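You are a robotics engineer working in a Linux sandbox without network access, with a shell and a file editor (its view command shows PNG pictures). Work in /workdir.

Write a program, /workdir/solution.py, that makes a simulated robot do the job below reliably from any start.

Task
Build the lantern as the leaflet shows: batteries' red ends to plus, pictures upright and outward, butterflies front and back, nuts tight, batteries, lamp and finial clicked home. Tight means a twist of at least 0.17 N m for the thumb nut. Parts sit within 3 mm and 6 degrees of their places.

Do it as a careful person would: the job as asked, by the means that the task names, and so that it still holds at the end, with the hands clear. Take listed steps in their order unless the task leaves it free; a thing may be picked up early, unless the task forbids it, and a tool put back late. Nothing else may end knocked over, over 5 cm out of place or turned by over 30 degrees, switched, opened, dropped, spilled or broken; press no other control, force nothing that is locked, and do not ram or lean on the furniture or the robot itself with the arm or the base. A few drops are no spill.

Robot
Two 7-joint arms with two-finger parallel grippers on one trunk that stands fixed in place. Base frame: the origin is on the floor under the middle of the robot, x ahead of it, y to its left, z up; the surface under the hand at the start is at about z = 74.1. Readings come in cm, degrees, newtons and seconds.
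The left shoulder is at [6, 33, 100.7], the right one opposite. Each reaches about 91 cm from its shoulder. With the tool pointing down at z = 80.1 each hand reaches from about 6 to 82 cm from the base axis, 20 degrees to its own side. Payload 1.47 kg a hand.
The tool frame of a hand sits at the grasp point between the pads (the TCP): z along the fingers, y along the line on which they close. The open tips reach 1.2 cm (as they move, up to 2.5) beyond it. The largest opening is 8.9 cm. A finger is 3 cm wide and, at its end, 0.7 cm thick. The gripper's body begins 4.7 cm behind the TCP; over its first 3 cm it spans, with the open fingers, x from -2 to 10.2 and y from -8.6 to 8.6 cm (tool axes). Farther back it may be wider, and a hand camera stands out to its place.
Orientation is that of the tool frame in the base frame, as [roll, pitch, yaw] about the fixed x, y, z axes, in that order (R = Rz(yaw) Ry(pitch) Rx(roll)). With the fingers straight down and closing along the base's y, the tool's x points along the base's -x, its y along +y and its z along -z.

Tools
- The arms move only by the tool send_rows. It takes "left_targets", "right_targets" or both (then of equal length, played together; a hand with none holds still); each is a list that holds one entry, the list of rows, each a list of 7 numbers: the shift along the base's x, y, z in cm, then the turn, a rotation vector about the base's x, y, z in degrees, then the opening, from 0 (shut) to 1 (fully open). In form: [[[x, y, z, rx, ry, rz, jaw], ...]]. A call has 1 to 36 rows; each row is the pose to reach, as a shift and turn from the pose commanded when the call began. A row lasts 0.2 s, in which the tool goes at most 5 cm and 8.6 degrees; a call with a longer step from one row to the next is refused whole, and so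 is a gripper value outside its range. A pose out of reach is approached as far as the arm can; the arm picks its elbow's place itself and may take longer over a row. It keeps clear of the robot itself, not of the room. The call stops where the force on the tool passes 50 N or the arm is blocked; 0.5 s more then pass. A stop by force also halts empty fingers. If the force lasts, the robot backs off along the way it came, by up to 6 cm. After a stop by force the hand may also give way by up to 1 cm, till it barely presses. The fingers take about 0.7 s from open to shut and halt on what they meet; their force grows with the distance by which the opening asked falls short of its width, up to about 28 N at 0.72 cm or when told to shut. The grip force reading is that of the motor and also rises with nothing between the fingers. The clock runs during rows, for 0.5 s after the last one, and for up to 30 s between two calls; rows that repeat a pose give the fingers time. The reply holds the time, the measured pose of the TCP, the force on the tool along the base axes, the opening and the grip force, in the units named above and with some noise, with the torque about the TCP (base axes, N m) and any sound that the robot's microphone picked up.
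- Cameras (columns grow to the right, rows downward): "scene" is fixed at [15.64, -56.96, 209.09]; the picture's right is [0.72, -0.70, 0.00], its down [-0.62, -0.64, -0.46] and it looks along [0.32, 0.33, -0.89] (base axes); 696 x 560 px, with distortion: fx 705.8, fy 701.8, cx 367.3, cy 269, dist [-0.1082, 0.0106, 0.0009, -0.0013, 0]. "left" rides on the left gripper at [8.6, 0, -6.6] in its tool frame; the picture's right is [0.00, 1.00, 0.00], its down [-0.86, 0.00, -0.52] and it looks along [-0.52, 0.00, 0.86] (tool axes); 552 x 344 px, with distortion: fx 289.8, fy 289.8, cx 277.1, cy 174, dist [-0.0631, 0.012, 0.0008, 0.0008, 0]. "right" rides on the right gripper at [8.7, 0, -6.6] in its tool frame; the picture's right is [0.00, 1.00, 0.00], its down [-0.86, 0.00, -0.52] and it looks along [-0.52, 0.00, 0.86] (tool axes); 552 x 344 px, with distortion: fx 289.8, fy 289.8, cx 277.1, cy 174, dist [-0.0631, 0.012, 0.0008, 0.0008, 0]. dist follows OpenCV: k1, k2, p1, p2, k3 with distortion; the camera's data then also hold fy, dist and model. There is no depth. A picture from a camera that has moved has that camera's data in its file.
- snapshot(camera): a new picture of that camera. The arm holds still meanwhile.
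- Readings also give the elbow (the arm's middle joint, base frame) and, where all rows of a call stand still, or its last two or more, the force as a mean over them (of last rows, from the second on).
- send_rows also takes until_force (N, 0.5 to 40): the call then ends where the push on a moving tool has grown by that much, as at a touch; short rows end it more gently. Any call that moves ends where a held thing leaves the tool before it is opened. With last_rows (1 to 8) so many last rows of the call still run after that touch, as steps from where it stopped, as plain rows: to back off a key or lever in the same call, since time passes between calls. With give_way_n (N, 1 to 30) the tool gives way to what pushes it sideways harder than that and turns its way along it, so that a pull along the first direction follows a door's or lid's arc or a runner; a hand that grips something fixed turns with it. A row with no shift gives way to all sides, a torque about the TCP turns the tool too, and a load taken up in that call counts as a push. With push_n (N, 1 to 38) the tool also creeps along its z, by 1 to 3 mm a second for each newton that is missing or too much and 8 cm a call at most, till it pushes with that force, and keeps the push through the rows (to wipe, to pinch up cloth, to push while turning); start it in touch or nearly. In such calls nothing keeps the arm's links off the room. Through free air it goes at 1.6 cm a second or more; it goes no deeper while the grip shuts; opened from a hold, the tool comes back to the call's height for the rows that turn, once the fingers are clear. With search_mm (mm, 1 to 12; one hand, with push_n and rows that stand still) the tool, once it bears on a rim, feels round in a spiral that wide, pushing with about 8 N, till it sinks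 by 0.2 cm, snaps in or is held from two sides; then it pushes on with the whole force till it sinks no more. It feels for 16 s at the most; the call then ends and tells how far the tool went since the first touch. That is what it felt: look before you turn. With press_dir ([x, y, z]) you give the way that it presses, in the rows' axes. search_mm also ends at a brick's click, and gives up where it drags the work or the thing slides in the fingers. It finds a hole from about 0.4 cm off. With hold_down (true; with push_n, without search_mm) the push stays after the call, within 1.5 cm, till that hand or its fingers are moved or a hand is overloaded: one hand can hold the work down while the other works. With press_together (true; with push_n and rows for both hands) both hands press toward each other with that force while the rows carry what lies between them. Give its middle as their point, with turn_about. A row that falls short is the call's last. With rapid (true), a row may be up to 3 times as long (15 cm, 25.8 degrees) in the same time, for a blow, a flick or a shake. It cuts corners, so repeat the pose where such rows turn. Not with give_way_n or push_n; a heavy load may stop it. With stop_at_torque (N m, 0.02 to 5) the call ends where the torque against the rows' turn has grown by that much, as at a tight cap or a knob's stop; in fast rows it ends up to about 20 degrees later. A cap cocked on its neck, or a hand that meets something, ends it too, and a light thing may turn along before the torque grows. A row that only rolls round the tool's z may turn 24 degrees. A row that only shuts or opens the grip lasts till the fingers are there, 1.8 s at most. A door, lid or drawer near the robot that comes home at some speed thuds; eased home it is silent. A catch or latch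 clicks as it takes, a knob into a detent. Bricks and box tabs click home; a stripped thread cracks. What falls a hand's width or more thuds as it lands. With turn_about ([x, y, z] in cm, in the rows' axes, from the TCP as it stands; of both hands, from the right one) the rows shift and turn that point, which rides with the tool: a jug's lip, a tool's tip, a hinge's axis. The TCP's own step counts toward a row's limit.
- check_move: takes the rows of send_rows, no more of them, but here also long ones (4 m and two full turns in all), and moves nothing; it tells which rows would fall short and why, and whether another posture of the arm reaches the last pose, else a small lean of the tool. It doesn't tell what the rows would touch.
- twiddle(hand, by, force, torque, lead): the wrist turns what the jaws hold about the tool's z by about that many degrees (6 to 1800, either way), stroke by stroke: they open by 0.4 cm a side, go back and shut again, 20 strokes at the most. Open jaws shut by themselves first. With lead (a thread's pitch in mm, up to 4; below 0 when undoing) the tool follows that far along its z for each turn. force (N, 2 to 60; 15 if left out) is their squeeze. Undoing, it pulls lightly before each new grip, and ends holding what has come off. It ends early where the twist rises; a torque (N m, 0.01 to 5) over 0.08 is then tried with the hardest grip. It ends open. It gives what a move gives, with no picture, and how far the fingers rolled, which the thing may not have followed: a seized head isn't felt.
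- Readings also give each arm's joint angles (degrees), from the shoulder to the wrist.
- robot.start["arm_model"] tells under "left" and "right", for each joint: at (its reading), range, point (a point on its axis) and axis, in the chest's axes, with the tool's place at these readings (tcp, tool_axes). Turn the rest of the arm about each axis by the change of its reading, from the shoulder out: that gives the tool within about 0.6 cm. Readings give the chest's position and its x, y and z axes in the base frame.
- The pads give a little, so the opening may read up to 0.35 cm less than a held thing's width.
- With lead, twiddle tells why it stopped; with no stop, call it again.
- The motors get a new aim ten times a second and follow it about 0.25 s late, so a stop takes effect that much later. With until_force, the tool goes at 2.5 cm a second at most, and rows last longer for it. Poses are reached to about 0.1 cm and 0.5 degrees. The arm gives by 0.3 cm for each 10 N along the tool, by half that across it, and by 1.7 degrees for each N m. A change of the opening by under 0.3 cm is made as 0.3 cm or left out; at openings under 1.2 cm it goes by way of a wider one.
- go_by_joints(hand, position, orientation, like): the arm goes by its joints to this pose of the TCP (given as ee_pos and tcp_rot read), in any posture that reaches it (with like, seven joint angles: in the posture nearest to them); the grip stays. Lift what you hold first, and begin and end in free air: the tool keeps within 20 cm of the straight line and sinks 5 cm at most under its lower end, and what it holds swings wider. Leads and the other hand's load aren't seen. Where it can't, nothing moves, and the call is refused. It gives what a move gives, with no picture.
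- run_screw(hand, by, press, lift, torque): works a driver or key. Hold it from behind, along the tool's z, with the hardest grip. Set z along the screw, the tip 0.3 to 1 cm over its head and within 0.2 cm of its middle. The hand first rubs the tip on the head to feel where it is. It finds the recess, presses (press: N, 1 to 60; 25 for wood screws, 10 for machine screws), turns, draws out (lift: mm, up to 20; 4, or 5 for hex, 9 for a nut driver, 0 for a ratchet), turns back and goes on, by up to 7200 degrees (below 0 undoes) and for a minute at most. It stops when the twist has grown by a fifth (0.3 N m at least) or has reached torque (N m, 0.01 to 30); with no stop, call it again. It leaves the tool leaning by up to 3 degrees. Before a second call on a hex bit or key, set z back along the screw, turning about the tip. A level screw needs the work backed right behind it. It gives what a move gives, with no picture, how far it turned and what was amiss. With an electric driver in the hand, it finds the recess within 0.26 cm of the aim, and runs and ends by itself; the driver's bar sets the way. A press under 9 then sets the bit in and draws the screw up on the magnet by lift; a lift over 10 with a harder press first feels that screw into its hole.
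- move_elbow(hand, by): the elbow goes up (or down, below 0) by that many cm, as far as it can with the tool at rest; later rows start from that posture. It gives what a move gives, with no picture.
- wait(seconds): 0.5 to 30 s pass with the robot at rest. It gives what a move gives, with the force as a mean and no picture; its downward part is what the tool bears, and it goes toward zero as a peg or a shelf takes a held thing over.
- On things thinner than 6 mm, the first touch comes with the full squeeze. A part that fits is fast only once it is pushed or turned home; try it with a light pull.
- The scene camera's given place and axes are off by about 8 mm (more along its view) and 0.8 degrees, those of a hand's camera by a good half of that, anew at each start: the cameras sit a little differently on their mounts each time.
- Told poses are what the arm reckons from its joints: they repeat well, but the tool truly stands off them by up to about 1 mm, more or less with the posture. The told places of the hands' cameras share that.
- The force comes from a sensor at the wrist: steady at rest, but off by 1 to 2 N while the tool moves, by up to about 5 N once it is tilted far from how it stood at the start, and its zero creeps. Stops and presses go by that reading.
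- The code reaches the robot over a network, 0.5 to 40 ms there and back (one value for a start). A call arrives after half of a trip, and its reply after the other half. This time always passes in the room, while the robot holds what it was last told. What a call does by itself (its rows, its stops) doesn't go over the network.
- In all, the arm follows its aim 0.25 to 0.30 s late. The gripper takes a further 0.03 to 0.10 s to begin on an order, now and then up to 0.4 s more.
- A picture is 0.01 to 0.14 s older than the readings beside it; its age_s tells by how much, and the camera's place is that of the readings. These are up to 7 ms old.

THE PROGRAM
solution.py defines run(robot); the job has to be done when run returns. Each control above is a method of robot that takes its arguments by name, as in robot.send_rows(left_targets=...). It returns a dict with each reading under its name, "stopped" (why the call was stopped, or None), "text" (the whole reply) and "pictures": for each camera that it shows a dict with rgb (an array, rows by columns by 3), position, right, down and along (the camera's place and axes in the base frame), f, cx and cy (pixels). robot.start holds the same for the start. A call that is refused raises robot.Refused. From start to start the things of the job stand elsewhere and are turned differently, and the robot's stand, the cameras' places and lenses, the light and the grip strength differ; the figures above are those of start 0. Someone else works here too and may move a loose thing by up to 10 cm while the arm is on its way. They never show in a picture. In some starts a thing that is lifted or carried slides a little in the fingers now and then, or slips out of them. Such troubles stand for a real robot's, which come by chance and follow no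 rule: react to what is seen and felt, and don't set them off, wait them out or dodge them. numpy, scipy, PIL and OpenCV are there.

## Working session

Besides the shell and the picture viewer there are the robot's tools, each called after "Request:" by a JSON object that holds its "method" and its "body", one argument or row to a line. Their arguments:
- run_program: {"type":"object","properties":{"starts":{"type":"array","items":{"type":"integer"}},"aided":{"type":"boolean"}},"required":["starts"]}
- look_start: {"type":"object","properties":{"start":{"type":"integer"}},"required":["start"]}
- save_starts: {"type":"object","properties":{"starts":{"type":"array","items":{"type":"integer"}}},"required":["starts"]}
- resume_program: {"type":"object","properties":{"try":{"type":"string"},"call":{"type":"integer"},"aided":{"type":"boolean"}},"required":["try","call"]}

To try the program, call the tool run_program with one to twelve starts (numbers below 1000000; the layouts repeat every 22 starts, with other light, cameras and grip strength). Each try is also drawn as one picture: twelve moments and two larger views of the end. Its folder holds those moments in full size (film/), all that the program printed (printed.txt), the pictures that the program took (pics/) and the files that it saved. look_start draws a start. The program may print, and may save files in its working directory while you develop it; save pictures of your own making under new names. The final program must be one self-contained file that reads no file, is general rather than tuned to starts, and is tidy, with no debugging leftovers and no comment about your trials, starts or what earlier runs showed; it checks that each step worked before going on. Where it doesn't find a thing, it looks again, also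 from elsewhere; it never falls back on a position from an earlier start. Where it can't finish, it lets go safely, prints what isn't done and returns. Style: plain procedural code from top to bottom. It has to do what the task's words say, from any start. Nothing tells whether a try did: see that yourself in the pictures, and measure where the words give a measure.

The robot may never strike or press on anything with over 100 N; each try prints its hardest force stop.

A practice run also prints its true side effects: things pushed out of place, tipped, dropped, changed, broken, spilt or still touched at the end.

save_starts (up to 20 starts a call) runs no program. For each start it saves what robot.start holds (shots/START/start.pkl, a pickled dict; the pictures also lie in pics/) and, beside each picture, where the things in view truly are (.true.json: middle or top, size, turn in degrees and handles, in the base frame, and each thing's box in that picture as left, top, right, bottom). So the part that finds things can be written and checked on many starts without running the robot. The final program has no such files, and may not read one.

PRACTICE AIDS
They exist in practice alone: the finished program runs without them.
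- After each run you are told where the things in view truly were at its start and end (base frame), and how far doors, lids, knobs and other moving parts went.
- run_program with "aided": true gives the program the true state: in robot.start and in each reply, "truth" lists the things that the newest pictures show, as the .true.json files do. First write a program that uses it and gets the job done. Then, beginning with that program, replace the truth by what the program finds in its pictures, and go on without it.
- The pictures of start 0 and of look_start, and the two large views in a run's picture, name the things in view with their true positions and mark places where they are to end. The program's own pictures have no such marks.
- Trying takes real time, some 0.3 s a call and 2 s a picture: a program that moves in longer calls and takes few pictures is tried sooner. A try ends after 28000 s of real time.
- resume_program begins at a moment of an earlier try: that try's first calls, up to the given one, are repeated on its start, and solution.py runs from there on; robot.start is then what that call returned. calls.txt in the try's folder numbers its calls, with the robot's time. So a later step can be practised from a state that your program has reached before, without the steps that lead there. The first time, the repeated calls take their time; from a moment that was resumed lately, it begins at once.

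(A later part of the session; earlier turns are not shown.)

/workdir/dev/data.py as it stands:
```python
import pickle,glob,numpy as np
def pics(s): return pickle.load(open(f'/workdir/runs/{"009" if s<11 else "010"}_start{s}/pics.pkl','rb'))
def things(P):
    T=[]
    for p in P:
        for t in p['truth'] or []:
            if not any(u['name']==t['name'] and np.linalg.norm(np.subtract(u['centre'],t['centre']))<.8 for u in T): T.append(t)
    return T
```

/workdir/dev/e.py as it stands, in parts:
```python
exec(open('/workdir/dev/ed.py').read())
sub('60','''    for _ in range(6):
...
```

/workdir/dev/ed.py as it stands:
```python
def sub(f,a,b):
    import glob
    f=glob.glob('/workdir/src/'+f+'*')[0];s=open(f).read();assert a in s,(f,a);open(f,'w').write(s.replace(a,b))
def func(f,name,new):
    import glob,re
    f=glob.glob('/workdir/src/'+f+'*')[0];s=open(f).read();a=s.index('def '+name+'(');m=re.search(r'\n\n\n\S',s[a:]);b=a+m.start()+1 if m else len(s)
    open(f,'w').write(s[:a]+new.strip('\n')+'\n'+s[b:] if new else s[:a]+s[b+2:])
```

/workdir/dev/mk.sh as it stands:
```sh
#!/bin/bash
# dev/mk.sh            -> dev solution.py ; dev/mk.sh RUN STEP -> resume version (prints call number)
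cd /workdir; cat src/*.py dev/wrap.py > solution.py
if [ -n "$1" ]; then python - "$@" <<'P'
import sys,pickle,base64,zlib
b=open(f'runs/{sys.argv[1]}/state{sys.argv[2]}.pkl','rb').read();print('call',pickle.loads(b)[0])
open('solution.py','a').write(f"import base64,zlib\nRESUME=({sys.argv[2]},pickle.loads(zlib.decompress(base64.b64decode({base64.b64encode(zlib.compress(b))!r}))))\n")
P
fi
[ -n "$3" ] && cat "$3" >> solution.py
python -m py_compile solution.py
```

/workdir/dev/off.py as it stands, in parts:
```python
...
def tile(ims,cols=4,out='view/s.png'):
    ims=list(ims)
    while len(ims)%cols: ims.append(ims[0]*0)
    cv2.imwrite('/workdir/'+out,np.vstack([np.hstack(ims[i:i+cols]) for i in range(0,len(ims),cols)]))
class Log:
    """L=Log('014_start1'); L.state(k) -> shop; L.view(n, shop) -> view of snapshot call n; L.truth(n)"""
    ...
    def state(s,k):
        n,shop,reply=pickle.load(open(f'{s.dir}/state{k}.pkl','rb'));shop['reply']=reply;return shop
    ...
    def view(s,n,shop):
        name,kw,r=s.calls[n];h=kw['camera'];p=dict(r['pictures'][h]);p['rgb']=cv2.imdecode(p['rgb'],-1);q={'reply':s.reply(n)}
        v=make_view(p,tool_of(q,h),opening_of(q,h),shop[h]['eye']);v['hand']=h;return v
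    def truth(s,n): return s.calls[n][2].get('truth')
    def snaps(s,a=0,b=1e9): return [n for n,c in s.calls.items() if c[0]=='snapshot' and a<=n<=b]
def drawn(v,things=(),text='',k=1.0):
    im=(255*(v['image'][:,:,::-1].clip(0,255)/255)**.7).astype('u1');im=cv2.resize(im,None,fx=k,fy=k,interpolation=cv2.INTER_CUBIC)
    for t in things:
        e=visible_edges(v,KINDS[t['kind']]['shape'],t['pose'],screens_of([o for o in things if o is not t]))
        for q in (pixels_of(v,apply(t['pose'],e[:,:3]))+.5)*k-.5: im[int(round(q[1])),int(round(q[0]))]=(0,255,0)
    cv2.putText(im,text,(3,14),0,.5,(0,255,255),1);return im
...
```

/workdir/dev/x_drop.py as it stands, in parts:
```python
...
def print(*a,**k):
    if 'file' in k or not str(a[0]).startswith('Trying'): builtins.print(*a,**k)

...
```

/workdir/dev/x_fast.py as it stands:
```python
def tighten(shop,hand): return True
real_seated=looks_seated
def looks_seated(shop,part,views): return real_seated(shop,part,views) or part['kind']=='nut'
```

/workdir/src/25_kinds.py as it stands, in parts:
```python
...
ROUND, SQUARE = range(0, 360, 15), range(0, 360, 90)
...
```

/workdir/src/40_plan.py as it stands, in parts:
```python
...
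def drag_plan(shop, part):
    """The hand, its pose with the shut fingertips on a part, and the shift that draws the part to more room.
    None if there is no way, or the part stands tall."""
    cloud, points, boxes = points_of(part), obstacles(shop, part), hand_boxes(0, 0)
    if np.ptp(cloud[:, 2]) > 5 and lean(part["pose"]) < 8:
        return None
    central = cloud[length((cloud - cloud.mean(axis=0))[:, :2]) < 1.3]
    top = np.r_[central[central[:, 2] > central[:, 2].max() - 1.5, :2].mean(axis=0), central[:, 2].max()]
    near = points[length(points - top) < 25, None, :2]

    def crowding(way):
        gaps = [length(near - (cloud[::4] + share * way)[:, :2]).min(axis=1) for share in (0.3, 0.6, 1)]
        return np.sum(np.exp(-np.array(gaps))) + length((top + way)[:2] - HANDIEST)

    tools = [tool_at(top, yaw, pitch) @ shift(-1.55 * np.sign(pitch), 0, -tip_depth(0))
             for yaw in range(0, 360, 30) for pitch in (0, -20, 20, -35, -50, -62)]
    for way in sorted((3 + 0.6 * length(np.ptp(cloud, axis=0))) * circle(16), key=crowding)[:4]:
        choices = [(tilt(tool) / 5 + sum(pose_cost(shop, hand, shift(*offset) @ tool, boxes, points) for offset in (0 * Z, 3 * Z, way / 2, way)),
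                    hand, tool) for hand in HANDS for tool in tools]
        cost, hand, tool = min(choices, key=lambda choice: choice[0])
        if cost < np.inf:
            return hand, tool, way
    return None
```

```bash
cd /workdir && python - <<'E'
exec(open('/workdir/dev/ed.py').read())
sub('40','for yaw in range(0, 360, 30) for pitch in (0, -20, 20, -35, -50, -62)]','for yaw in ROUND for pitch in (0, -20, 20, -35, -50, -62)]')
E
dev/mk.sh "" "" dev/x_fast.py
```

```text
(no output)
```

Request:
{"method": "run_program", "body": {
  "starts": [148,149,150,151,152,153,154,155,156,157,158,159],
  "aided": true
}}

```text
start 148: the program ran to its end; ended at 985 s after 681 calls; force stops 0; side effects: none; picture: runs/032_start148/film.png
truly, at the start (base frame, cm): lantern base middle [59.0, -13.6, 79.4], turned -90.0 degrees; amber shade middle [38.4, -36.5, 75.6], turned 103.0 degrees; grooved post middle [58.0, 12.1, 77.6], turned -122.0 degrees; grooved post middle [50.3, 10.4, 77.6], turned -110.0 degrees; grooved post middle [52.6, 18.4, 77.6], turned -79.0 degrees; grooved post middle [72.9, 23.7, 77.6], turned -56.0 degrees; butterfly panel middle [69.1, -4.3, 78.0], turned -89.0 degrees; tulip panel middle [68.9, 6.3, 78.0], turned -89.0 degrees; butterfly panel middle [75.5, 6.4, 78.0], turned -89.0 degrees; tulip panel middle [75.7, -4.2, 78.0], turned -89.0 degrees; top frame middle [70.6, -27.8, 73.5], turned -87.0 degrees; lantern roof middle [70.2, -52.2, 75.6], turned -17.0 degrees; battery middle [73.1, 15.8, 73.7], turned -34.0 degrees; battery middle [81.8, 14.1, 73.7], turned 22.0 degrees; lamp unit middle [41.2, -5.8, 75.4], turned -4.0 degrees; thumb nut middle [53.4, -29.5, 73.7], turned -62.0 degrees
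truly, at the end (base frame, cm): lantern base middle [32.1, 11.9, 79.4], turned -90.0 degrees; amber shade middle [32.1, 12.0, 79.7], turned -136.0 degrees; grooved post middle [36.6, 7.3, 79.0], turned 90.0 degrees; grooved post middle [27.5, 16.6, 79.0], turned 180.0 degrees; grooved post middle [27.4, 7.3, 79.0], turned 90.0 degrees; grooved post middle [36.8, 16.5, 79.0], turned 89.0 degrees; butterfly panel middle [27.4, 11.9, 79.2], turned -90.0 degrees; tulip panel middle [32.1, 7.2, 79.2], turned 0.0 degrees; butterfly panel middle [36.7, 11.9, 79.2], turned 89.0 degrees; tulip panel middle [32.1, 16.6, 79.2], turned 180.0 degrees; top frame middle [32.2, 12.0, 84.1], turned -90.0 degrees; lantern roof middle [32.2, 12.1, 86.6], turned -107.0 degrees; lamp unit middle [32.1, 11.9, 77.2], turned -90.0 degrees; thumb nut middle [27.5, 16.5, 85.9], turned -77.0 degrees; thumb nut middle [27.5, 7.3, 85.9], turned -43.0 degrees; resin pen middle [57.0, 39.8, 74.9], turned -87.0 degrees
Trying again, as the shade has moved.
Trying again, as the frame was not seen between the fingers.
The lantern is built.

start 149: the program ran to its end; ended at 810 s after 581 calls; force stops 0; side effects: none; picture: runs/032_start149/film.png
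truly, at the start (base frame, cm): lantern base middle [59.2, -0.8, 80.8], turned -111.0 degrees; amber shade middle [53.7, -46.9, 77.0], turned 55.0 degrees; grooved post middle [62.9, 18.3, 79.0], turned -82.0 degrees; grooved post middle [54.2, 24.6, 79.0], turned -65.0 degrees; grooved post middle [57.5, 19.5, 79.0], turned -69.0 degrees; grooved post middle [66.4, 30.2, 79.0], turned -61.0 degrees; butterfly panel middle [72.2, 2.3, 79.3], turned -101.0 degrees; tulip panel middle [74.2, 12.7, 79.3], turned -101.0 degrees; butterfly panel middle [80.7, 11.5, 79.3], turned -101.0 degrees; tulip panel middle [78.7, 1.1, 79.3], turned -101.0 degrees; top frame middle [73.0, -19.5, 74.9], turned -97.0 degrees; lantern roof middle [68.7, -35.4, 76.9], turned -58.0 degrees; battery middle [40.3, -3.9, 75.1], turned 101.0 degrees; battery middle [71.4, -8.9, 75.1], turned -14.0 degrees; lamp unit middle [44.8, -30.7, 76.8], turned 98.0 degrees; thumb nut middle [54.5, -18.2, 75.1], turned 64.0 degrees
truly, at the end (base frame, cm): lantern base middle [40.2, 13.9, 80.8], turned -90.0 degrees; amber shade middle [40.3, 13.9, 81.1], turned 150.0 degrees; grooved post middle [44.8, 9.3, 80.4], turned -91.0 degrees; grooved post middle [35.7, 18.6, 80.4], turned 90.0 degrees; grooved post middle [35.6, 9.3, 80.4], turned -90.0 degrees; grooved post middle [44.9, 18.5, 80.4], turned 180.0 degrees; butterfly panel middle [35.5, 14.0, 80.5], turned -90.0 degrees; tulip panel middle [40.2, 9.2, 80.5], turned 0.0 degrees; butterfly panel middle [44.9, 13.9, 80.5], turned 89.0 degrees; tulip panel middle [40.3, 18.6, 80.5], turned 180.0 degrees; top frame middle [40.3, 14.0, 85.5], turned 0.0 degrees; lantern roof middle [40.3, 14.0, 87.9], turned -149.0 degrees; lamp unit middle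 [40.2, 13.9, 78.6], turned 90.0 degrees; thumb nut middle [44.8, 9.3, 87.3], turned -86.0 degrees; thumb nut middle [35.6, 9.3, 87.3], turned -144.0 degrees; thumb nut middle [35.6, 18.5, 87.3], turned -105.0 degrees
The lantern is built.

start 150: the program ran to its end; ended at 880 s after 607 calls; force stops 0; side effects: none; picture: runs/032_start150/film.png
truly, at the start (base frame, cm): lantern base middle [49.7, 1.3, 80.5], turned 84.0 degrees; amber shade middle [47.7, -18.3, 76.7], turned 0.0 degrees; grooved post middle [59.6, 22.2, 78.7], turned -134.0 degrees; grooved post middle [44.6, 16.3, 78.7], turned -61.0 degrees; grooved post middle [65.9, 24.6, 78.7], turned -98.0 degrees; grooved post middle [70.3, 32.0, 78.7], turned -116.0 degrees; butterfly panel middle [67.0, 4.3, 79.0], turned -82.0 degrees; tulip panel middle [65.5, 14.8, 79.0], turned -82.0 degrees; butterfly panel middle [72.1, 15.7, 79.0], turned -82.0 degrees; tulip panel middle [73.5, 5.2, 79.0], turned -82.0 degrees; top frame middle [64.9, -15.7, 74.6], turned 173.0 degrees; lantern roof middle [67.8, -43.0, 76.6], turned -51.0 degrees; battery middle [65.0, -4.8, 74.8], turned 17.0 degrees; battery middle [59.9, 15.5, 74.8], turned -61.0 degrees; lamp unit middle [40.0, -19.5, 76.5], turned -12.0 degrees; thumb nut middle [48.0, -9.1, 74.8], turned -80.0 degrees
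truly, at the end (base frame, cm): lantern base middle [49.8, 1.3, 80.5], turned 84.0 degrees; amber shade middle [49.8, 1.3, 80.8], turned 63.0 degrees; grooved post middle [54.9, 5.3, 80.1], turned 83.0 degrees; grooved post middle [53.9, -3.8, 80.1], turned 173.0 degrees; grooved post middle [45.8, 6.4, 80.1], turned -97.0 degrees; grooved post middle [44.7, -2.8, 80.1], turned -97.0 degrees; butterfly panel middle [54.4, 0.7, 80.2], turned 84.0 degrees; tulip panel middle [50.3, 5.9, 80.2], turned 174.0 degrees; butterfly panel middle [45.1, 1.8, 80.2], turned -97.0 degrees; tulip panel middle [49.3, -3.3, 80.2], turned -6.0 degrees; top frame middle [49.8, 1.4, 85.2], turned 174.0 degrees; thumb nut middle [44.7, -2.8, 87.0], turned -41.0 degrees; thumb nut middle [45.7, 6.4, 87.0], turned -129.0 degrees; thumb nut middle [53.8, -3.8, 87.0], turned 9.0 degrees; thumb nut middle [54.9, 5.3, 87.0], turned -126.0 degrees
Trying again, as the fingers missed the lamp.
The lantern is built.

start 151: the program ran to its end; ended at 928 s after 663 calls; force stops 0; side effects: none; picture: runs/032_start151/film.png
truly, at the start (base frame, cm): lantern base middle [52.7, -3.9, 80.7], turned 92.0 degrees; amber shade middle [47.8, -17.9, 76.9], turned -50.0 degrees; grooved post middle [66.1, 11.1, 78.9], turned -85.0 degrees; grooved post middle [51.1, 21.3, 78.9], turned -104.0 degrees; grooved post middle [59.9, 27.0, 78.9], turned -94.0 degrees; grooved post middle [67.3, 35.9, 78.9], turned -54.0 degrees; butterfly panel middle [71.7, 5.5, 79.2], turned -96.0 degrees; tulip panel middle [72.7, 16.1, 79.2], turned -96.0 degrees; butterfly panel middle [79.3, 15.4, 79.2], turned -96.0 degrees; tulip panel middle [78.3, 4.9, 79.2], turned -96.0 degrees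; top frame middle [69.6, -18.1, 74.8], turned -93.0 degrees; lantern roof middle [57.5, -42.6, 76.8], turned 62.0 degrees; battery middle [71.0, -7.2, 75.0], turned 3.0 degrees; battery middle [66.1, 22.9, 75.0], turned -6.0 degrees; lamp unit middle [37.6, 6.3, 76.7], turned 88.0 degrees; thumb nut middle [54.6, -18.4, 75.0], turned -96.0 degrees
truly, at the end (base frame, cm): lantern base middle [40.1, -8.2, 80.7], turned 90.0 degrees; amber shade middle [40.1, -8.2, 81.0], turned -85.0 degrees; grooved post middle [44.7, -3.6, 80.3], turned 0.0 degrees; grooved post middle [44.7, -12.8, 80.3], turned 0.0 degrees; grooved post middle [35.5, -12.8, 80.3], turned -180.0 degrees; grooved post middle [35.5, -3.6, 80.3], turned 90.0 degrees; butterfly panel middle [44.7, -8.1, 80.4], turned 90.0 degrees; tulip panel middle [40.1, -3.6, 80.4], turned -180.0 degrees; butterfly panel middle [35.4, -8.2, 80.4], turned -90.0 degrees; tulip panel middle [40.2, -12.8, 80.4], turned 0.0 degrees; top frame middle [40.2, -8.2, 85.4], turned 0.0 degrees; lantern roof middle [40.2, -8.1, 87.8], turned 172.0 degrees; lamp unit middle [40.1, -8.2, 78.5], turned -90.0 degrees; thumb nut middle [35.5, -3.6, 87.2], turned -5.0 degrees; thumb nut middle [44.7, -12.8, 87.2], turned -62.0 degrees; thumb nut middle [44.7, -3.6, 87.2], turned -139.0 degrees
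Trying again, as the shade was not seen between the fingers.
Trying again, as the hand was stopped on its way across.
Trying again, as the hand was stopped on its way across.
The lantern is built.

start 152: the program ran to its end; ended at 767 s after 534 calls; force stops 0; side effects: none; picture: runs/032_start152/film.png
truly, at the start (base frame, cm): lantern base middle [55.2, -8.8, 80.3], turned 9.0 degrees; amber shade middle [63.0, -34.0, 76.5], turned -90.0 degrees; grooved post middle [61.8, 18.5, 78.5], turned -104.0 degrees; grooved post middle [55.5, 16.9, 78.5], turned -110.0 degrees; grooved post middle [58.4, 23.8, 78.5], turned -122.0 degrees; grooved post middle [70.3, 16.0, 78.5], turned -115.0 degrees; butterfly panel middle [70.3, -3.6, 78.8], turned -87.0 degrees; tulip panel middle [69.7, 7.0, 78.8], turned -87.0 degrees; butterfly panel middle [76.3, 7.4, 78.8], turned -87.0 degrees; tulip panel middle [76.9, -3.2, 78.8], turned -87.0 degrees; top frame middle [73.4, -21.8, 74.4], turned -97.0 degrees; lantern roof middle [62.1, -44.5, 76.4], turned -120.0 degrees; battery middle [75.0, 30.7, 74.6], turned -120.0 degrees; battery middle [48.6, 11.3, 74.6], turned -154.0 degrees; lamp unit middle [54.3, -31.7, 76.3], turned 159.0 degrees; thumb nut middle [51.5, -23.3, 74.6], turned -84.0 degrees
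truly, at the end (base frame, cm): lantern base middle [55.3, -8.8, 80.3], turned 9.0 degrees; amber shade middle [55.4, -8.8, 80.7], turned 0.0 degrees; grooved post middle [59.2, -3.5, 79.9], turned -171.0 degrees; grooved post middle [51.5, -14.0, 79.9], turned 98.0 degrees; grooved post middle [60.6, -12.6, 79.9], turned 8.0 degrees; grooved post middle [50.2, -5.0, 79.9], turned -171.0 degrees; butterfly panel middle [56.1, -13.3, 80.0], turned 9.0 degrees; tulip panel middle [60.0, -8.0, 80.0], turned 99.0 degrees; butterfly panel middle [54.7, -4.2, 80.0], turned -171.0 degrees; tulip panel middle [50.8, -9.5, 80.0], turned -81.0 degrees; top frame middle [55.4, -8.8, 85.0], turned -81.0 degrees; lantern roof middle [55.5, -8.7, 87.4], turned -96.0 degrees; lamp unit middle [55.4, -8.8, 78.2], turned -171.0 degrees; thumb nut middle [60.6, -12.6, 86.8], turned 55.0 degrees; thumb nut middle [51.5, -14.1, 86.8], turned -78.0 degrees; thumb nut middle [59.2, -3.6, 86.8], turned -24.0 degrees
The lantern is built.

start 153: the program ran to its end; ended at 902 s after 621 calls; force stops 0; side effects: none; picture: runs/032_start153/film.png
truly, at the start (base frame, cm): lantern base middle [60.0, -3.3, 80.3], turned 92.0 degrees; amber shade middle [38.3, -26.3, 76.5], turned 39.0 degrees; grooved post middle [60.5, 20.3, 78.5], turned -89.0 degrees; grooved post middle [49.9, 25.7, 78.5], turned -60.0 degrees; grooved post middle [60.8, 28.0, 78.5], turned -74.0 degrees; grooved post middle [63.2, 33.5, 78.5], turned -91.0 degrees; butterfly panel middle [70.6, 14.8, 78.9], turned -119.0 degrees; tulip panel middle [75.7, 24.1, 78.9], turned -119.0 degrees; butterfly panel middle [81.5, 21.0, 78.9], turned -119.0 degrees; tulip panel middle [76.4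, 11.7, 78.9], turned -119.0 degrees; top frame middle [74.6, -16.1, 74.4], turned -92.0 degrees; lantern roof middle [72.4, -35.6, 76.5], turned -129.0 degrees; battery middle [43.6, -11.7, 74.6], turned -171.0 degrees; battery middle [76.6, 35.6, 74.6], turned 148.0 degrees; lamp unit middle [43.7, 0.6, 76.3], turned -156.0 degrees; thumb nut middle [55.3, -22.6, 74.6], turned -146.0 degrees
truly, at the end (base frame, cm): lantern base middle [40.1, 16.3, 80.3], turned 90.0 degrees; amber shade middle [40.2, 16.2, 80.6], turned -81.0 degrees; grooved post middle [44.8, 20.8, 79.9], turned 90.0 degrees; grooved post middle [44.7, 11.6, 79.9], turned 89.0 degrees; grooved post middle [35.6, 20.9, 79.9], turned 90.0 degrees; grooved post middle [35.5, 11.7, 79.9], turned 89.0 degrees; butterfly panel middle [44.8, 16.2, 80.1], turned 89.0 degrees; tulip panel middle [40.1, 11.6, 80.1], turned -1.0 degrees; tulip panel middle [40.2, 20.9, 80.1], turned 180.0 degrees; top frame middle [40.2, 16.3, 85.0], turned -1.0 degrees; lantern roof middle [40.2, 16.4, 87.5], turned -38.0 degrees; thumb nut middle [44.8, 20.8, 86.8], turned -70.0 degrees; thumb nut middle [44.7, 11.6, 86.8], turned -131.0 degrees; thumb nut middle [35.6, 20.9, 86.8], turned -77.0 degrees; crystal finial middle [40.2, 16.4, 90.8], turned 13.0 degrees; resin pen middle [62.2, 45.4, 75.8], turned -92.0 degrees
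The lantern is built.

start 154: the program ran to its end; ended at 908 s after 228 calls; force stops 0; side effects: none; picture: runs/032_start154/film.png
truly, at the start (base frame, cm): lantern base middle [39.8, -11.0, 80.6], turned -8.0 degrees; amber shade middle [60.8, -4.4, 76.7], turned 40.0 degrees; grooved post middle [47.6, 11.7, 78.7], turned -132.0 degrees; grooved post middle [43.9, 1.9, 78.7], turned -79.0 degrees; grooved post middle [68.8, 16.2, 78.7], turned -118.0 degrees; grooved post middle [59.8, 9.3, 78.7], turned -66.0 degrees; butterfly panel middle [70.5, -13.4, 79.1], turned -82.0 degrees; tulip panel middle [69.0, -2.9, 79.1], turned -82.0 degrees; butterfly panel middle [75.6, -2.0, 79.1], turned -82.0 degrees; tulip panel middle [77.1, -12.5, 79.1], turned -82.0 degrees; top frame middle [74.0, -27.2, 74.6], turned -81.0 degrees; lantern roof middle [58.8, -53.4, 76.7], turned -139.0 degrees; battery middle [83.4, 9.9, 74.8], turned 63.0 degrees; battery middle [58.1, -16.0, 74.8], turned 137.0 degrees; lamp unit middle [71.3, -40.6, 76.5], turned 99.0 degrees; thumb nut middle [51.4, -29.4, 74.8], turned -73.0 degrees
truly, at the end (base frame, cm): lantern base middle [39.8, -11.0, 80.6], turned -8.0 degrees; amber shade middle [60.8, -4.4, 76.7], turned 40.0 degrees; grooved post middle [47.6, 11.7, 78.7], turned -132.0 degrees; grooved post middle [43.9, 1.9, 78.7], turned -79.0 degrees; grooved post middle [68.8, 16.2, 78.7], turned -118.0 degrees; grooved post middle [59.8, 9.3, 78.7], turned -66.0 degrees; butterfly panel middle [70.5, -13.4, 79.1], turned -82.0 degrees; tulip panel middle [69.0, -2.9, 79.1], turned -82.0 degrees; butterfly panel middle [75.6, -2.0, 79.1], turned -82.0 degrees; tulip panel middle [77.1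, -12.5, 79.1], turned -82.0 degrees; top frame middle [74.0, -27.2, 74.6], turned -81.0 degrees; lantern roof middle [58.8, -53.4, 76.7], turned -139.0 degrees; battery middle [88.4, 2.3, 74.9], turned 71.0 degrees; battery middle [39.6, -12.4, 77.1], turned -8.0 degrees; lamp unit middle [71.3, -40.6, 76.5], turned 99.0 degrees; thumb nut middle [51.4, -29.4, 74.8], turned -73.0 degrees
Trying again, as the battery was not seen between the fingers.
Trying again, as the battery cannot be reached.
Trying again, as the battery cannot be reached.
Trying again, as the battery cannot be reached.
Trying again, as the battery cannot be reached.
Trying again, as the battery cannot be reached.
Trying again, as the battery cannot be reached.
Trying again, as the battery cannot be reached.
Trying again, as the battery cannot be reached.
Trying again, as the battery cannot be reached.
Trying again, as the battery cannot be reached.
Trying again, as the battery cannot be reached.
Trying again, as the battery cannot be reached.
Trying again, as the battery cannot be reached.
Trying again, as the battery cannot be reached.
Giving up, as the battery cannot be reached. Not built in: battery, lamp, shade, post, post, post, post, butterfly, tulip, butterfly, tulip, frame, nut, nut, nut, nut, roof, finial.

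start 155: the program ran to its end; ended at 1051 s after 692 calls; force stops 0; side effects: none; picture: runs/032_start155/film.png
truly, at the start (base frame, cm): lantern base middle [51.6, -2.1, 80.9], turned 155.0 degrees; amber shade middle [64.3, 4.5, 77.1], turned 171.0 degrees; grooved post middle [49.6, 10.3, 79.1], turned -86.0 degrees; grooved post middle [53.5, 29.6, 79.1], turned -78.0 degrees; grooved post middle [48.7, 23.6, 79.1], turned -64.0 degrees; grooved post middle [57.9, 32.8, 79.1], turned -42.0 degrees; butterfly panel middle [72.6, 14.7, 79.5], turned -62.0 degrees; tulip panel middle [67.7, 24.1, 79.5], turned -62.0 degrees; butterfly panel middle [73.6, 27.1, 79.5], turned -62.0 degrees; tulip panel middle [78.5, 17.7, 79.5], turned -62.0 degrees; top frame middle [81.8, -16.3, 75.0], turned -85.0 degrees; lantern roof middle [78.2, -37.1, 77.0], turned -120.0 degrees; battery middle [41.9, 26.3, 75.2], turned 115.0 degrees; battery middle [49.5, 16.0, 75.2], turned -73.0 degrees; lamp unit middle [54.8, -23.4, 76.9], turned 0.0 degrees; thumb nut middle [67.8, -14.5, 75.2], turned -157.0 degrees
truly, at the end (base frame, cm): lantern base middle [40.4, -2.2, 80.9], turned -174.0 degrees; amber shade middle [40.5, -2.2, 81.2], turned -79.0 degrees; grooved post middle [44.5, 2.8, 80.5], turned -173.0 degrees; grooved post middle [36.4, -7.3, 80.5], turned -174.0 degrees; grooved post middle [35.4, 1.9, 80.5], turned -174.0 degrees; grooved post middle [45.5, -6.3, 80.5], turned 96.0 degrees; butterfly panel middle [39.9, 2.5, 80.7], turned -174.0 degrees; tulip panel middle [35.8, -2.8, 80.7], turned -84.0 degrees; butterfly panel middle [40.9, -6.9, 80.7], turned 6.0 degrees; tulip panel middle [45.1, -1.7, 80.7], turned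 96.0 degrees; top frame middle [40.5, -2.1, 85.6], turned -174.0 degrees; lantern roof middle [40.5, -2.1, 88.0], turned 67.0 degrees; lamp unit middle [40.4, -2.2, 78.7], turned -174.0 degrees; thumb nut middle [35.3, 1.9, 87.4], turned -30.0 degrees; thumb nut middle [45.5, -6.3, 87.4], turned 33.0 degrees; thumb nut middle [44.5, 2.8, 87.4], turned -68.0 degrees
Trying again, as the post slipped out.
Trying again, as the hand was stopped on its way up.
The lantern is built.

start 156: the program ran to its end; ended at 897 s after 627 calls; force stops 0; side effects: none; picture: runs/032_start156/film.png
truly, at the start (base frame, cm): lantern base middle [65.7, -3.4, 80.7], turned -83.0 degrees; amber shade middle [54.0, -40.0, 76.9], turned 99.0 degrees; grooved post middle [59.1, 16.2, 78.9], turned -114.0 degrees; grooved post middle [66.3, 13.1, 78.9], turned -86.0 degrees; grooved post middle [67.0, 19.4, 78.9], turned -69.0 degrees; grooved post middle [63.0, 27.2, 78.9], turned -81.0 degrees; butterfly panel middle [74.9, 2.3, 79.3], turned -82.0 degrees; tulip panel middle [73.4, 12.8, 79.3], turned -82.0 degrees; butterfly panel middle [79.9, 13.7, 79.3], turned -82.0 degrees; tulip panel middle [81.4, 3.2, 79.3], turned -82.0 degrees; top frame middle [76.5, -19.4, 74.8], turned -78.0 degrees; lantern roof middle [79.1, -40.3, 76.9], turned -168.0 degrees; battery middle [70.8, 30.1, 75.0], turned 98.0 degrees; battery middle [49.9, -10.0, 75.0], turned -76.0 degrees; lamp unit middle [51.3, -21.9, 76.7], turned -154.0 degrees; thumb nut middle [63.5, -18.8, 75.0], turned -162.0 degrees
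truly, at the end (base frame, cm): lantern base middle [40.0, 3.9, 80.7], turned -90.0 degrees; amber shade middle [40.1, 4.0, 81.0], turned 91.0 degrees; grooved post middle [35.4, 8.5, 80.3], turned -179.0 degrees; grooved post middle [35.5, -0.7, 80.3], turned -180.0 degrees; grooved post middle [44.6, 8.6, 80.3], turned 91.0 degrees; grooved post middle [44.7, -0.7, 80.3], turned 90.0 degrees; butterfly panel middle [35.4, 4.0, 80.5], turned -89.0 degrees; tulip panel middle [40.1, -0.7, 80.5], turned 0.0 degrees; butterfly panel middle [44.8, 3.9, 80.5], turned 90.0 degrees; tulip panel middle [40.0, 8.6, 80.5], turned -180.0 degrees; top frame middle [40.1, 4.0, 85.4], turned -180.0 degrees; lantern roof middle [40.1, 4.1, 87.9], turned 102.0 degrees; lamp unit middle [40.0, 3.9, 78.5], turned 91.0 degrees; thumb nut middle [35.4, 8.5, 87.2], turned -141.0 degrees; thumb nut middle [44.7, -0.6, 87.2], turned -48.0 degrees; thumb nut middle [35.5, -0.7, 87.2], turned 132.0 degrees
Trying again, as the nut was not seen between the fingers.
The lantern is built.

start 157: the program ran to its end; ended at 879 s after 591 calls; force stops 0; side effects: none; picture: runs/032_start157/film.png
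truly, at the start (base frame, cm): lantern base middle [62.1, 7.8, 80.7], turned -80.0 degrees; amber shade middle [73.8, -19.1, 76.9], turned 145.0 degrees; grooved post middle [54.9, 26.2, 78.9], turned -85.0 degrees; grooved post middle [46.4, 25.5, 78.9], turned -71.0 degrees; grooved post middle [58.9, 28.9, 78.9], turned -59.0 degrees; grooved post middle [52.6, 31.2, 78.9], turned -105.0 degrees; butterfly panel middle [72.1, 12.4, 79.2], turned -80.0 degrees; tulip panel middle [70.3, 22.9, 79.2], turned -80.0 degrees; butterfly panel middle [76.9, 24.0, 79.2], turned -80.0 degrees; tulip panel middle [78.6, 13.5, 79.2], turned -80.0 degrees; top frame middle [75.6, -5.9, 74.8], turned -78.0 degrees; lantern roof middle [51.0, -34.3, 76.8], turned -162.0 degrees; battery middle [40.3, 12.9, 75.0], turned 51.0 degrees; battery middle [57.0, 42.2, 75.0], turned 79.0 degrees; lamp unit middle [58.9, -8.1, 76.7], turned 98.0 degrees; thumb nut middle [60.5, -15.3, 75.0], turned -118.0 degrees
truly, at the end (base frame, cm): lantern base middle [40.0, -4.0, 80.7], turned -89.0 degrees; amber shade middle [40.0, -3.9, 81.0], turned 73.0 degrees; grooved post middle [35.4, -8.7, 80.3], turned -180.0 degrees; grooved post middle [35.3, 0.6, 80.3], turned 1.0 degrees; grooved post middle [44.5, 0.6, 80.3], turned -179.0 degrees; grooved post middle [44.6, -8.5, 80.3], turned 1.0 degrees; butterfly panel middle [35.3, -4.1, 80.4], turned -89.0 degrees; tulip panel middle [40.0, -8.7, 80.4], turned 1.0 degrees; butterfly panel middle [44.6, -3.9, 80.4], turned 91.0 degrees; tulip panel middle [39.9, 0.7, 80.4], turned 180.0 degrees; top frame middle [44.8, 1.3, 82.3], turned 129.0 degrees; lantern roof middle [51.0, -34.3, 76.8], turned -162.0 degrees; lamp unit middle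 [40.0, -4.0, 78.5], turned -89.0 degrees; thumb nut middle [60.5, -15.3, 75.0], turned -118.0 degrees; thumb nut middle [62.4, -22.2, 75.0], turned -92.0 degrees; thumb nut middle [59.6, -31.6, 75.0], turned -82.0 degrees
Trying again, as the hand was stopped on its way up.
Trying again, as the hand was stopped on its way across.
Trying again, as the hand was stopped on its way across.
Giving up, as the frame was not found. Not built in: frame, nut, nut, nut, nut, roof, finial.

start 158: the program ran to its end; ended at 849 s after 612 calls; force stops 0; side effects: none; picture: runs/032_start158/film.png
truly, at the start (base frame, cm): lantern base middle [59.0, 3.9, 81.2], turned 176.0 degrees; amber shade middle [46.9, -5.9, 77.4], turned 16.0 degrees; grooved post middle [46.1, 15.1, 79.4], turned -114.0 degrees; grooved post middle [64.9, 14.9, 79.4], turned -115.0 degrees; grooved post middle [72.6, 28.3, 79.4], turned -125.0 degrees; grooved post middle [57.2, 33.7, 79.4], turned -80.0 degrees; butterfly panel middle [71.1, 9.3, 79.8], turned -95.0 degrees; tulip panel middle [72.0, 19.9, 79.8], turned -95.0 degrees; butterfly panel middle [78.6, 19.4, 79.8], turned -95.0 degrees; tulip panel middle [77.7, 8.8, 79.8], turned -95.0 degrees; top frame middle [70.9, -14.4, 75.3], turned -91.0 degrees; lantern roof middle [43.7, -27.1, 77.4], turned 60.0 degrees; battery middle [43.4, 8.2, 75.5], turned -105.0 degrees; battery middle [71.3, -2.9, 75.5], turned 157.0 degrees; lamp unit middle [57.0, -11.6, 77.2], turned -35.0 degrees; thumb nut middle [64.2, -23.3, 75.5], turned 87.0 degrees
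truly, at the end (base frame, cm): lantern base middle [33.8, -2.0, 81.2], turned 179.0 degrees; amber shade middle [33.8, -1.9, 81.5], turned 3.0 degrees; grooved post middle [38.5, 2.6, 80.8], turned -1.0 degrees; grooved post middle [29.1, -6.4, 80.8], turned -1.0 degrees; grooved post middle [38.3, -6.7, 80.8], turned -92.0 degrees; grooved post middle [29.3, 2.7, 80.8], turned 179.0 degrees; butterfly panel middle [33.9, 2.7, 81.0], turned 179.0 degrees; tulip panel middle [29.2, -1.8, 81.0], turned -91.0 degrees; butterfly panel middle [33.7, -6.5, 81.0], turned -1.0 degrees; tulip panel middle [38.5, -2.0, 81.0], turned 89.0 degrees; top frame middle [33.8, -1.9, 85.9], turned -91.0 degrees; lantern roof middle [33.9, -1.9, 88.4], turned -120.0 degrees; lamp unit middle [33.8, -2.0, 79.0], turned -1.0 degrees; thumb nut middle [38.5, 2.5, 87.7], turned -180.0 degrees; thumb nut middle [38.3, -6.7, 87.7], turned 140.0 degrees; resin pen middle [63.0, 47.2, 76.7], turned -95.0 degrees
Trying again, as the hand was stopped on its way across.
The lantern is built.

start 159: the program ran to its end; ended at 832 s after 612 calls; force stops 0; side effects: none; picture: runs/032_start159/film.png
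truly, at the start (base frame, cm): lantern base middle [53.5, -10.9, 80.2], turned -24.0 degrees; amber shade middle [70.8, -13.4, 76.4], turned -153.0 degrees; grooved post middle [50.3, 9.2, 78.4], turned -131.0 degrees; grooved post middle [61.6, 13.2, 78.4], turned -118.0 degrees; grooved post middle [68.3, 19.9, 78.4], turned -101.0 degrees; grooved post middle [69.8, 24.2, 78.4], turned -103.0 degrees; butterfly panel middle [67.3, -2.5, 78.7], turned -90.0 degrees; tulip panel middle [67.3, 8.1, 78.7], turned -90.0 degrees; butterfly panel middle [73.9, 8.1, 78.7], turned -90.0 degrees; tulip panel middle [73.9, -2.5, 78.7], turned -90.0 degrees; top frame middle [71.5, -27.5, 74.3], turned -86.0 degrees; lantern roof middle [64.4, -49.8, 76.3], turned -171.0 degrees; battery middle [76.8, -12.1, 74.5], turned 106.0 degrees; battery middle [37.9, -12.8, 74.5], turned 66.0 degrees; lamp unit middle [46.5, -45.8, 76.2], turned -21.0 degrees; thumb nut middle [56.1, -23.0, 74.5], turned -15.0 degrees
truly, at the end (base frame, cm): lantern base middle [35.8, 3.9, 80.2], turned 0.0 degrees; amber shade middle [35.7, 3.9, 80.5], turned 35.0 degrees; grooved post middle [31.2, -0.6, 79.8], turned 0.0 degrees; grooved post middle [40.4, -0.8, 79.8], turned 0.0 degrees; grooved post middle [40.4, 8.5, 79.8], turned -90.0 degrees; grooved post middle [31.2, 8.5, 79.8], turned -1.0 degrees; butterfly panel middle [35.7, -0.8, 79.9], turned -1.0 degrees; tulip panel middle [40.5, 3.8, 79.9], turned 90.0 degrees; butterfly panel middle [35.8, 8.6, 79.9], turned 180.0 degrees; top frame middle [35.9, 4.0, 84.9], turned 179.0 degrees; lantern roof middle [35.9, 4.0, 87.3], turned -172.0 degrees; lamp unit middle [35.8, 3.9, 78.0], turned 0.0 degrees; thumb nut middle [40.4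, -0.7, 86.7], turned -45.0 degrees; thumb nut middle [31.2, -0.7, 86.7], turned 131.0 degrees; thumb nut middle [40.4, 8.5, 86.7], turned -34.0 degrees; thumb nut middle [31.2, 8.5, 86.7], turned -104.0 degrees
The lantern is built.
```

```bash
cd /workdir; awk '/STEP 12.0/{f=1} f{print}' runs/032_start157/trace.txt | grep -v ' lantern ' | cut -c1-170 | head -30; ls runs/032_start157/film | tail -4; python - <<'E'
exec(open('/workdir/dev/off.py').read())
import re
ims=[]
for run in('032_start157','027_start94'):
    L=Log(run);shop=L.state(12);n=int(re.findall(r'#(\d+) t\d+ TROUBLE',L.txt)[-1])
    S=L.snaps(n);print(run,n,S[:8],[t for t in L.truth(S[0]) if 'frame' in t['name'] or 'base' in t['name']])
    ims+=[drawn(L.view(k,shop),text=str(k),k=.8) for k in S[:3]]
tile(ims,3)
E
```

```text
#453 t685 === STEP 12.0 frame cpu 95.44
#453 t685 take frame right 2.82 tilt 0.31 0.0 3.2 [75.39 -5.93 74.37]
   .454 go_b l  [36.04 39.99 106.02] F [0.2 -0.4 0.4] T [0.05 0.03 0.01] o 8.32
   .455 send r  [35.99 -40.05 106.02] F [-0.3 0.6 -0.7] T [-0.11 -0.06 0.0] o 4.85
   .456 go_b r  [71.04 -6.8 84.05] F [-0.8 0.8 -0.9] T [-0.13 -0.12 0.0] o 4.85
   .458 send r  [71.3 -6.68 79.25] F [-0.2 0.6 -0.6] T [-0.1 -0.04 0.0] o 4.85
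#459 t695 near frame 0.91 0.91 [0.05 -0.03 0.02 -0.0 -0.0 0.03]
   .460 send r {'until_force': 6} [71.3 -6.66 77.05] F [-0.3 0.5 -0.8] T [-0.08 -0.06 0.0] o 4.85
   .461 send r  [71.31 -6.66 77.09] F [-0.4 0.6 -0.6] T [-0.07 -0.08 -0.01] o 3.11
   .462 send r  [71.25 -6.68 80.13] F [-0.1 0.5 -1.7] T [-0.09 0.0 -0.01] o 3.11
   .463 send r  [68.0 -7.99 94.25] F [-0.3 0.6 -1.2] T [-0.09 -0.04 -0.01] o 3.11
   .464 go_b r  [62.16 -3.88 95.4] F [-0.3 0.6 -1.4] T [-0.12 -0.05 0.0] o 3.11
   .465 go_b r  [55.25 -0.93 95.78] F [-0.3 0.7 -1.4] T [-0.12 -0.08 0.0] o 3.11
   .466 go_b r  [49.69 0.3 95.74] F [-0.7 1.4 -0.7] T [-0.17 -0.1 -0.01] o 0.0 stopped (right hand): the held thing left the tool; the commanded pose is now the measured 
#466 t708 TROUBLE the hand was stopped on its way across
   .467 send r  [49.88 0.2 95.74] F [-0.3 0.5 -0.7] T [-0.08 -0.06 -0.01] o 3.66
   .468 send r  [49.85 0.16 98.69] F [-0.6 0.7 -1.0] T [-0.1 -0.1 -0.01] o 3.66
   .469 go_b r  [50.6 2.07 101.77] F [-0.3 0.4 -1.0] T [-0.08 -0.05 0.0] o 3.66
   .470 send r  [50.55 2.02 101.87] F [-0.4 0.5 -0.7] T [-0.09 -0.05 0.0] o 8.84
   .472 go_b r  [33.97 -14.65 101.84] F [-0.3 0.7 -0.7] T [-0.1 -0.06 -0.01] o 8.84
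   .474 go_b r  [33.96 6.52 101.79] F [-0.6 0.5 -0.9] T [-0.1 -0.1 0.0] o 8.84
   .476 go_b r  [53.87 4.53 96.41] F [-0.4 0.6 -0.9] T [-0.11 -0.07 0.01] o 8.84
   .478 go_b r  [35.47 -0.36 96.44] F [-0.3 0.5 -0.8] T [-0.08 -0.07 -0.01] o 8.84
   .480 go_b r  [50.27 -8.91 96.43] F [-0.6 0.5 -0.7] T [-0.08 -0.09 -0.01] o 8.84
   .482 go_b r  [35.95 -40.0 106.0] F [-0.3 0.6 -0.8] T [-0.09 -0.07 -0.01] o 8.84
   .483 go_b l  [41.8 36.14 104.65] F [0.0 0.2 -0.3] T [-0.04 0.01 0.01] o 8.32
   .484 send l  [41.77 36.14 104.74] F [0.3 0.1 0.2] T [-0.01 0.03 0.01] o 8.88
   .486 go_b l  [63.74 38.03 104.67] F [0.2 -0.2 0.1] T [0.03 0.03 0.01] o 8.88
   .488 go_b l  [62.06 14.75 104.65] F [0.5 0.1 0.5] T [-0.02 0.08 0.01] o 8.88
   .490 go_b l  [52.61 -3.19 104.6] F [0.0 0.1 0.2] T [0.0 0.01 0.0] o 8.88
08_474s.png
09_598s.png
10_826s.png
11_879s.png
032_start157 466 [471, 473, 475, 477, 479, 481, 485, 487] [{'name': 'lantern base', 'centre': [40.0, -4.0, 80.7], 'size': [13.6, 13.6, 12.8], 'yaw': -89.0, 'tilt': 0, 'foot_top_z': [74.3, 87.1]}, {'name': 'top frame', 'centre': [44.8, 1.3, 82.3], 'size': [12.0, 12.0, 1.0], 'yaw': 129.0, 'tilt': 65, 'foot_top_z': [74.7, 89.9]}]
027_start94 541 [546, 548, 550, 552, 554, 556, 560, 562] [{'name': 'lantern base', 'centre': [35.9, 3.9, 79.7], 'size': [13.6, 13.6, 12.8], 'yaw': -90.0, 'tilt': 0, 'foot_top_z': [73.3, 86.2]}, {'name': 'top frame', 'centre': [40.8, -1.3, 81.3], 'size': [12.0, 12.0, 1.0], 'yaw': 119.0, 'tilt': 66, 'foot_top_z': [75.3, 87.4]}]
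```

View /workdir/view/s.png

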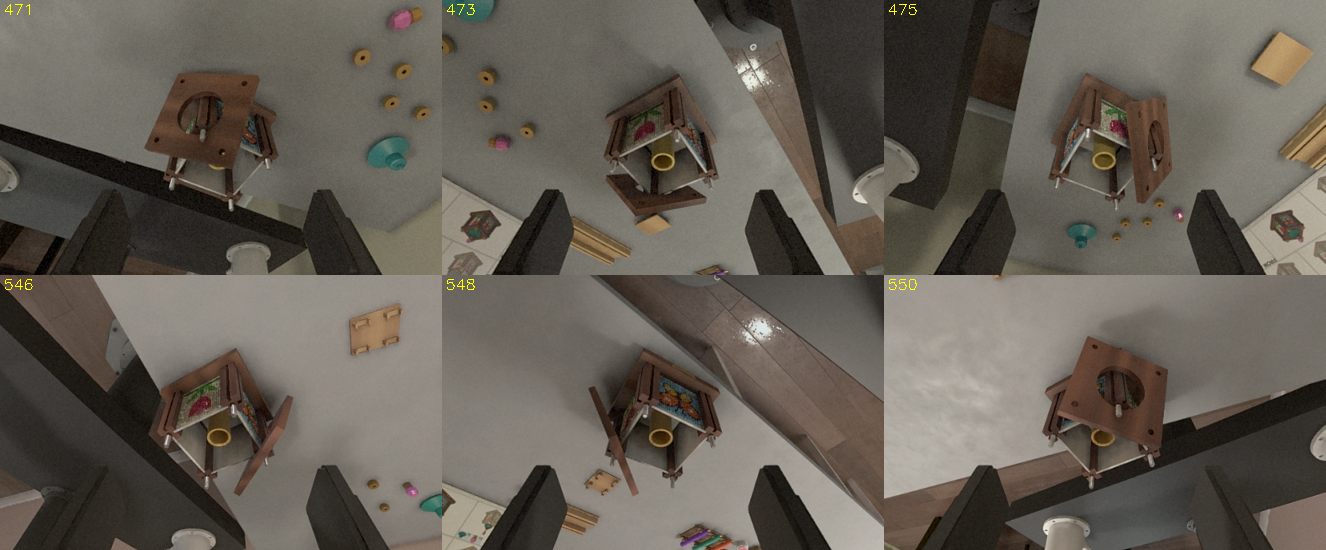

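```bash
cd /workdir && cat dev/slips.py | cut -c1-200; timeout 550 python dev/slips.py 022 023 024 025 026 027 028 029 030 031 032 > /tmp/slips.txt 2>&1; wc -l /tmp/slips.txt; head -3 /tmp/slips.txt | cut -c1-200; grep -E 'frame|roof|lamp|butterfly|tulip|base' /tmp/slips.txt | cut -c1-170
```

```text
exec(open('/workdir/dev/off.py').read())
import re
rows=[]
for d in sorted(sum((glob.glob(f'/workdir/runs/{r}_start*') for r in sys.argv[1:]),[])):
    try: L=Log(d.split('/')[-1])
    except Exception: continue
    takes=[(int(m[1]),m[2]) for m in re.finditer(r'#(\d+) t\d+ take (\w+)',L.txt)]
    stepsn=[int(m[1]) for m in re.finditer(r'#(\d+) t\d+ === STEP',L.txt)]
    built_='is built' in open(L.dir+'/printed.txt').read()
    try: tz=L.state(0)['table']
    except Exception: continue
    for n,c in L.calls.items():
        if 'left the tool' in str(c[2].get('stopped')):
            kind=[k for m,k in takes if m<n][-1];h='left' if 'left hand' in c[2]['text'] or c[1].get('hand')=='left' or 'left_targets' in c[1] else 'right'
            p=np.array(c[2][h+'_ee_pos'])
            before={tuple(t['centre']) for m in L.snaps(0,n) for t in L.truth(m) or [] if kind in t['name']}
            after=[t for m in L.snaps(n)[2:30] for t in L.truth(m) or [] if kind in t['name'] and all(length(np.subtract(t['centre'],b))>.5 for b in before)]
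            t=after[0] if after else None
            rows.append((kind,round(p[2]-tz-2.5),d[-11:],n,t and round(length(t['centre'][:2]-p[:2])),t and t['tilt'],t and round(t['foot_top_z'][0]-tz,1),'ok' if built_ or max(stepsn)>n else 'FAIL'))
for r in sorted(rows): print(*r)
97 /tmp/slips.txt
base 5 022_start56 71 27 0 2.9 ok
base 5 30_start127 47 26 0 3.0 ok
base 8 023_start49 53 3 0 -0.0 ok
base 5 022_start56 71 27 0 2.9 ok
base 5 30_start127 47 26 0 3.0 ok
base 8 023_start49 53 3 0 -0.0 ok
base 9 28_start105 52 0 0 0.1 ok
butterfly 1 025_start76 714 6 90 0.0 FAIL
butterfly 11 022_start57 311 1 4 0.6 FAIL
butterfly 15 024_start68 421 4 90 -0.0 ok
butterfly 18 023_start50 629 5 90 2.0 FAIL
butterfly 22 32_start157 381 5 90 -0.0 ok
butterfly 24 025_start76 484 20 80 0.0 FAIL
frame 13 30_start129 400 30 0 15.0 ok
frame 15 29_start121 443 5 0 12.9 ok
frame 17 30_start131 458 6 0 12.9 ok
frame 18 027_start94 541 7 66 2.0 FAIL
frame 19 32_start157 466 5 65 0.4 FAIL
roof 6 28_start106 590 1 0 0.1 ok
roof 6 29_start115 531 61 0 16.1 ok
roof 6 30_start129 633 39 0 15.9 ok
roof 12 30_start129 607 1 0 0.0 ok
roof 13 022_start56 537 2 0 0.0 ok
roof 13 024_start72 657 5 0 -0.1 ok
roof 18 022_start56 558 7 0 0.0 ok
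roof 18 32_start151 588 5 0 0.1 ok
roof 22 28_start105 638 6 0 0.1 ok
tulip 7 29_start119 425 1 90 -0.0 ok
tulip 24 025_start76 434 2 15 0.0 ok
tulip 24 32_start158 330 14 90 -0.1 ok
tulip 30 29_start119 386 9 90 -0.0 ok
```

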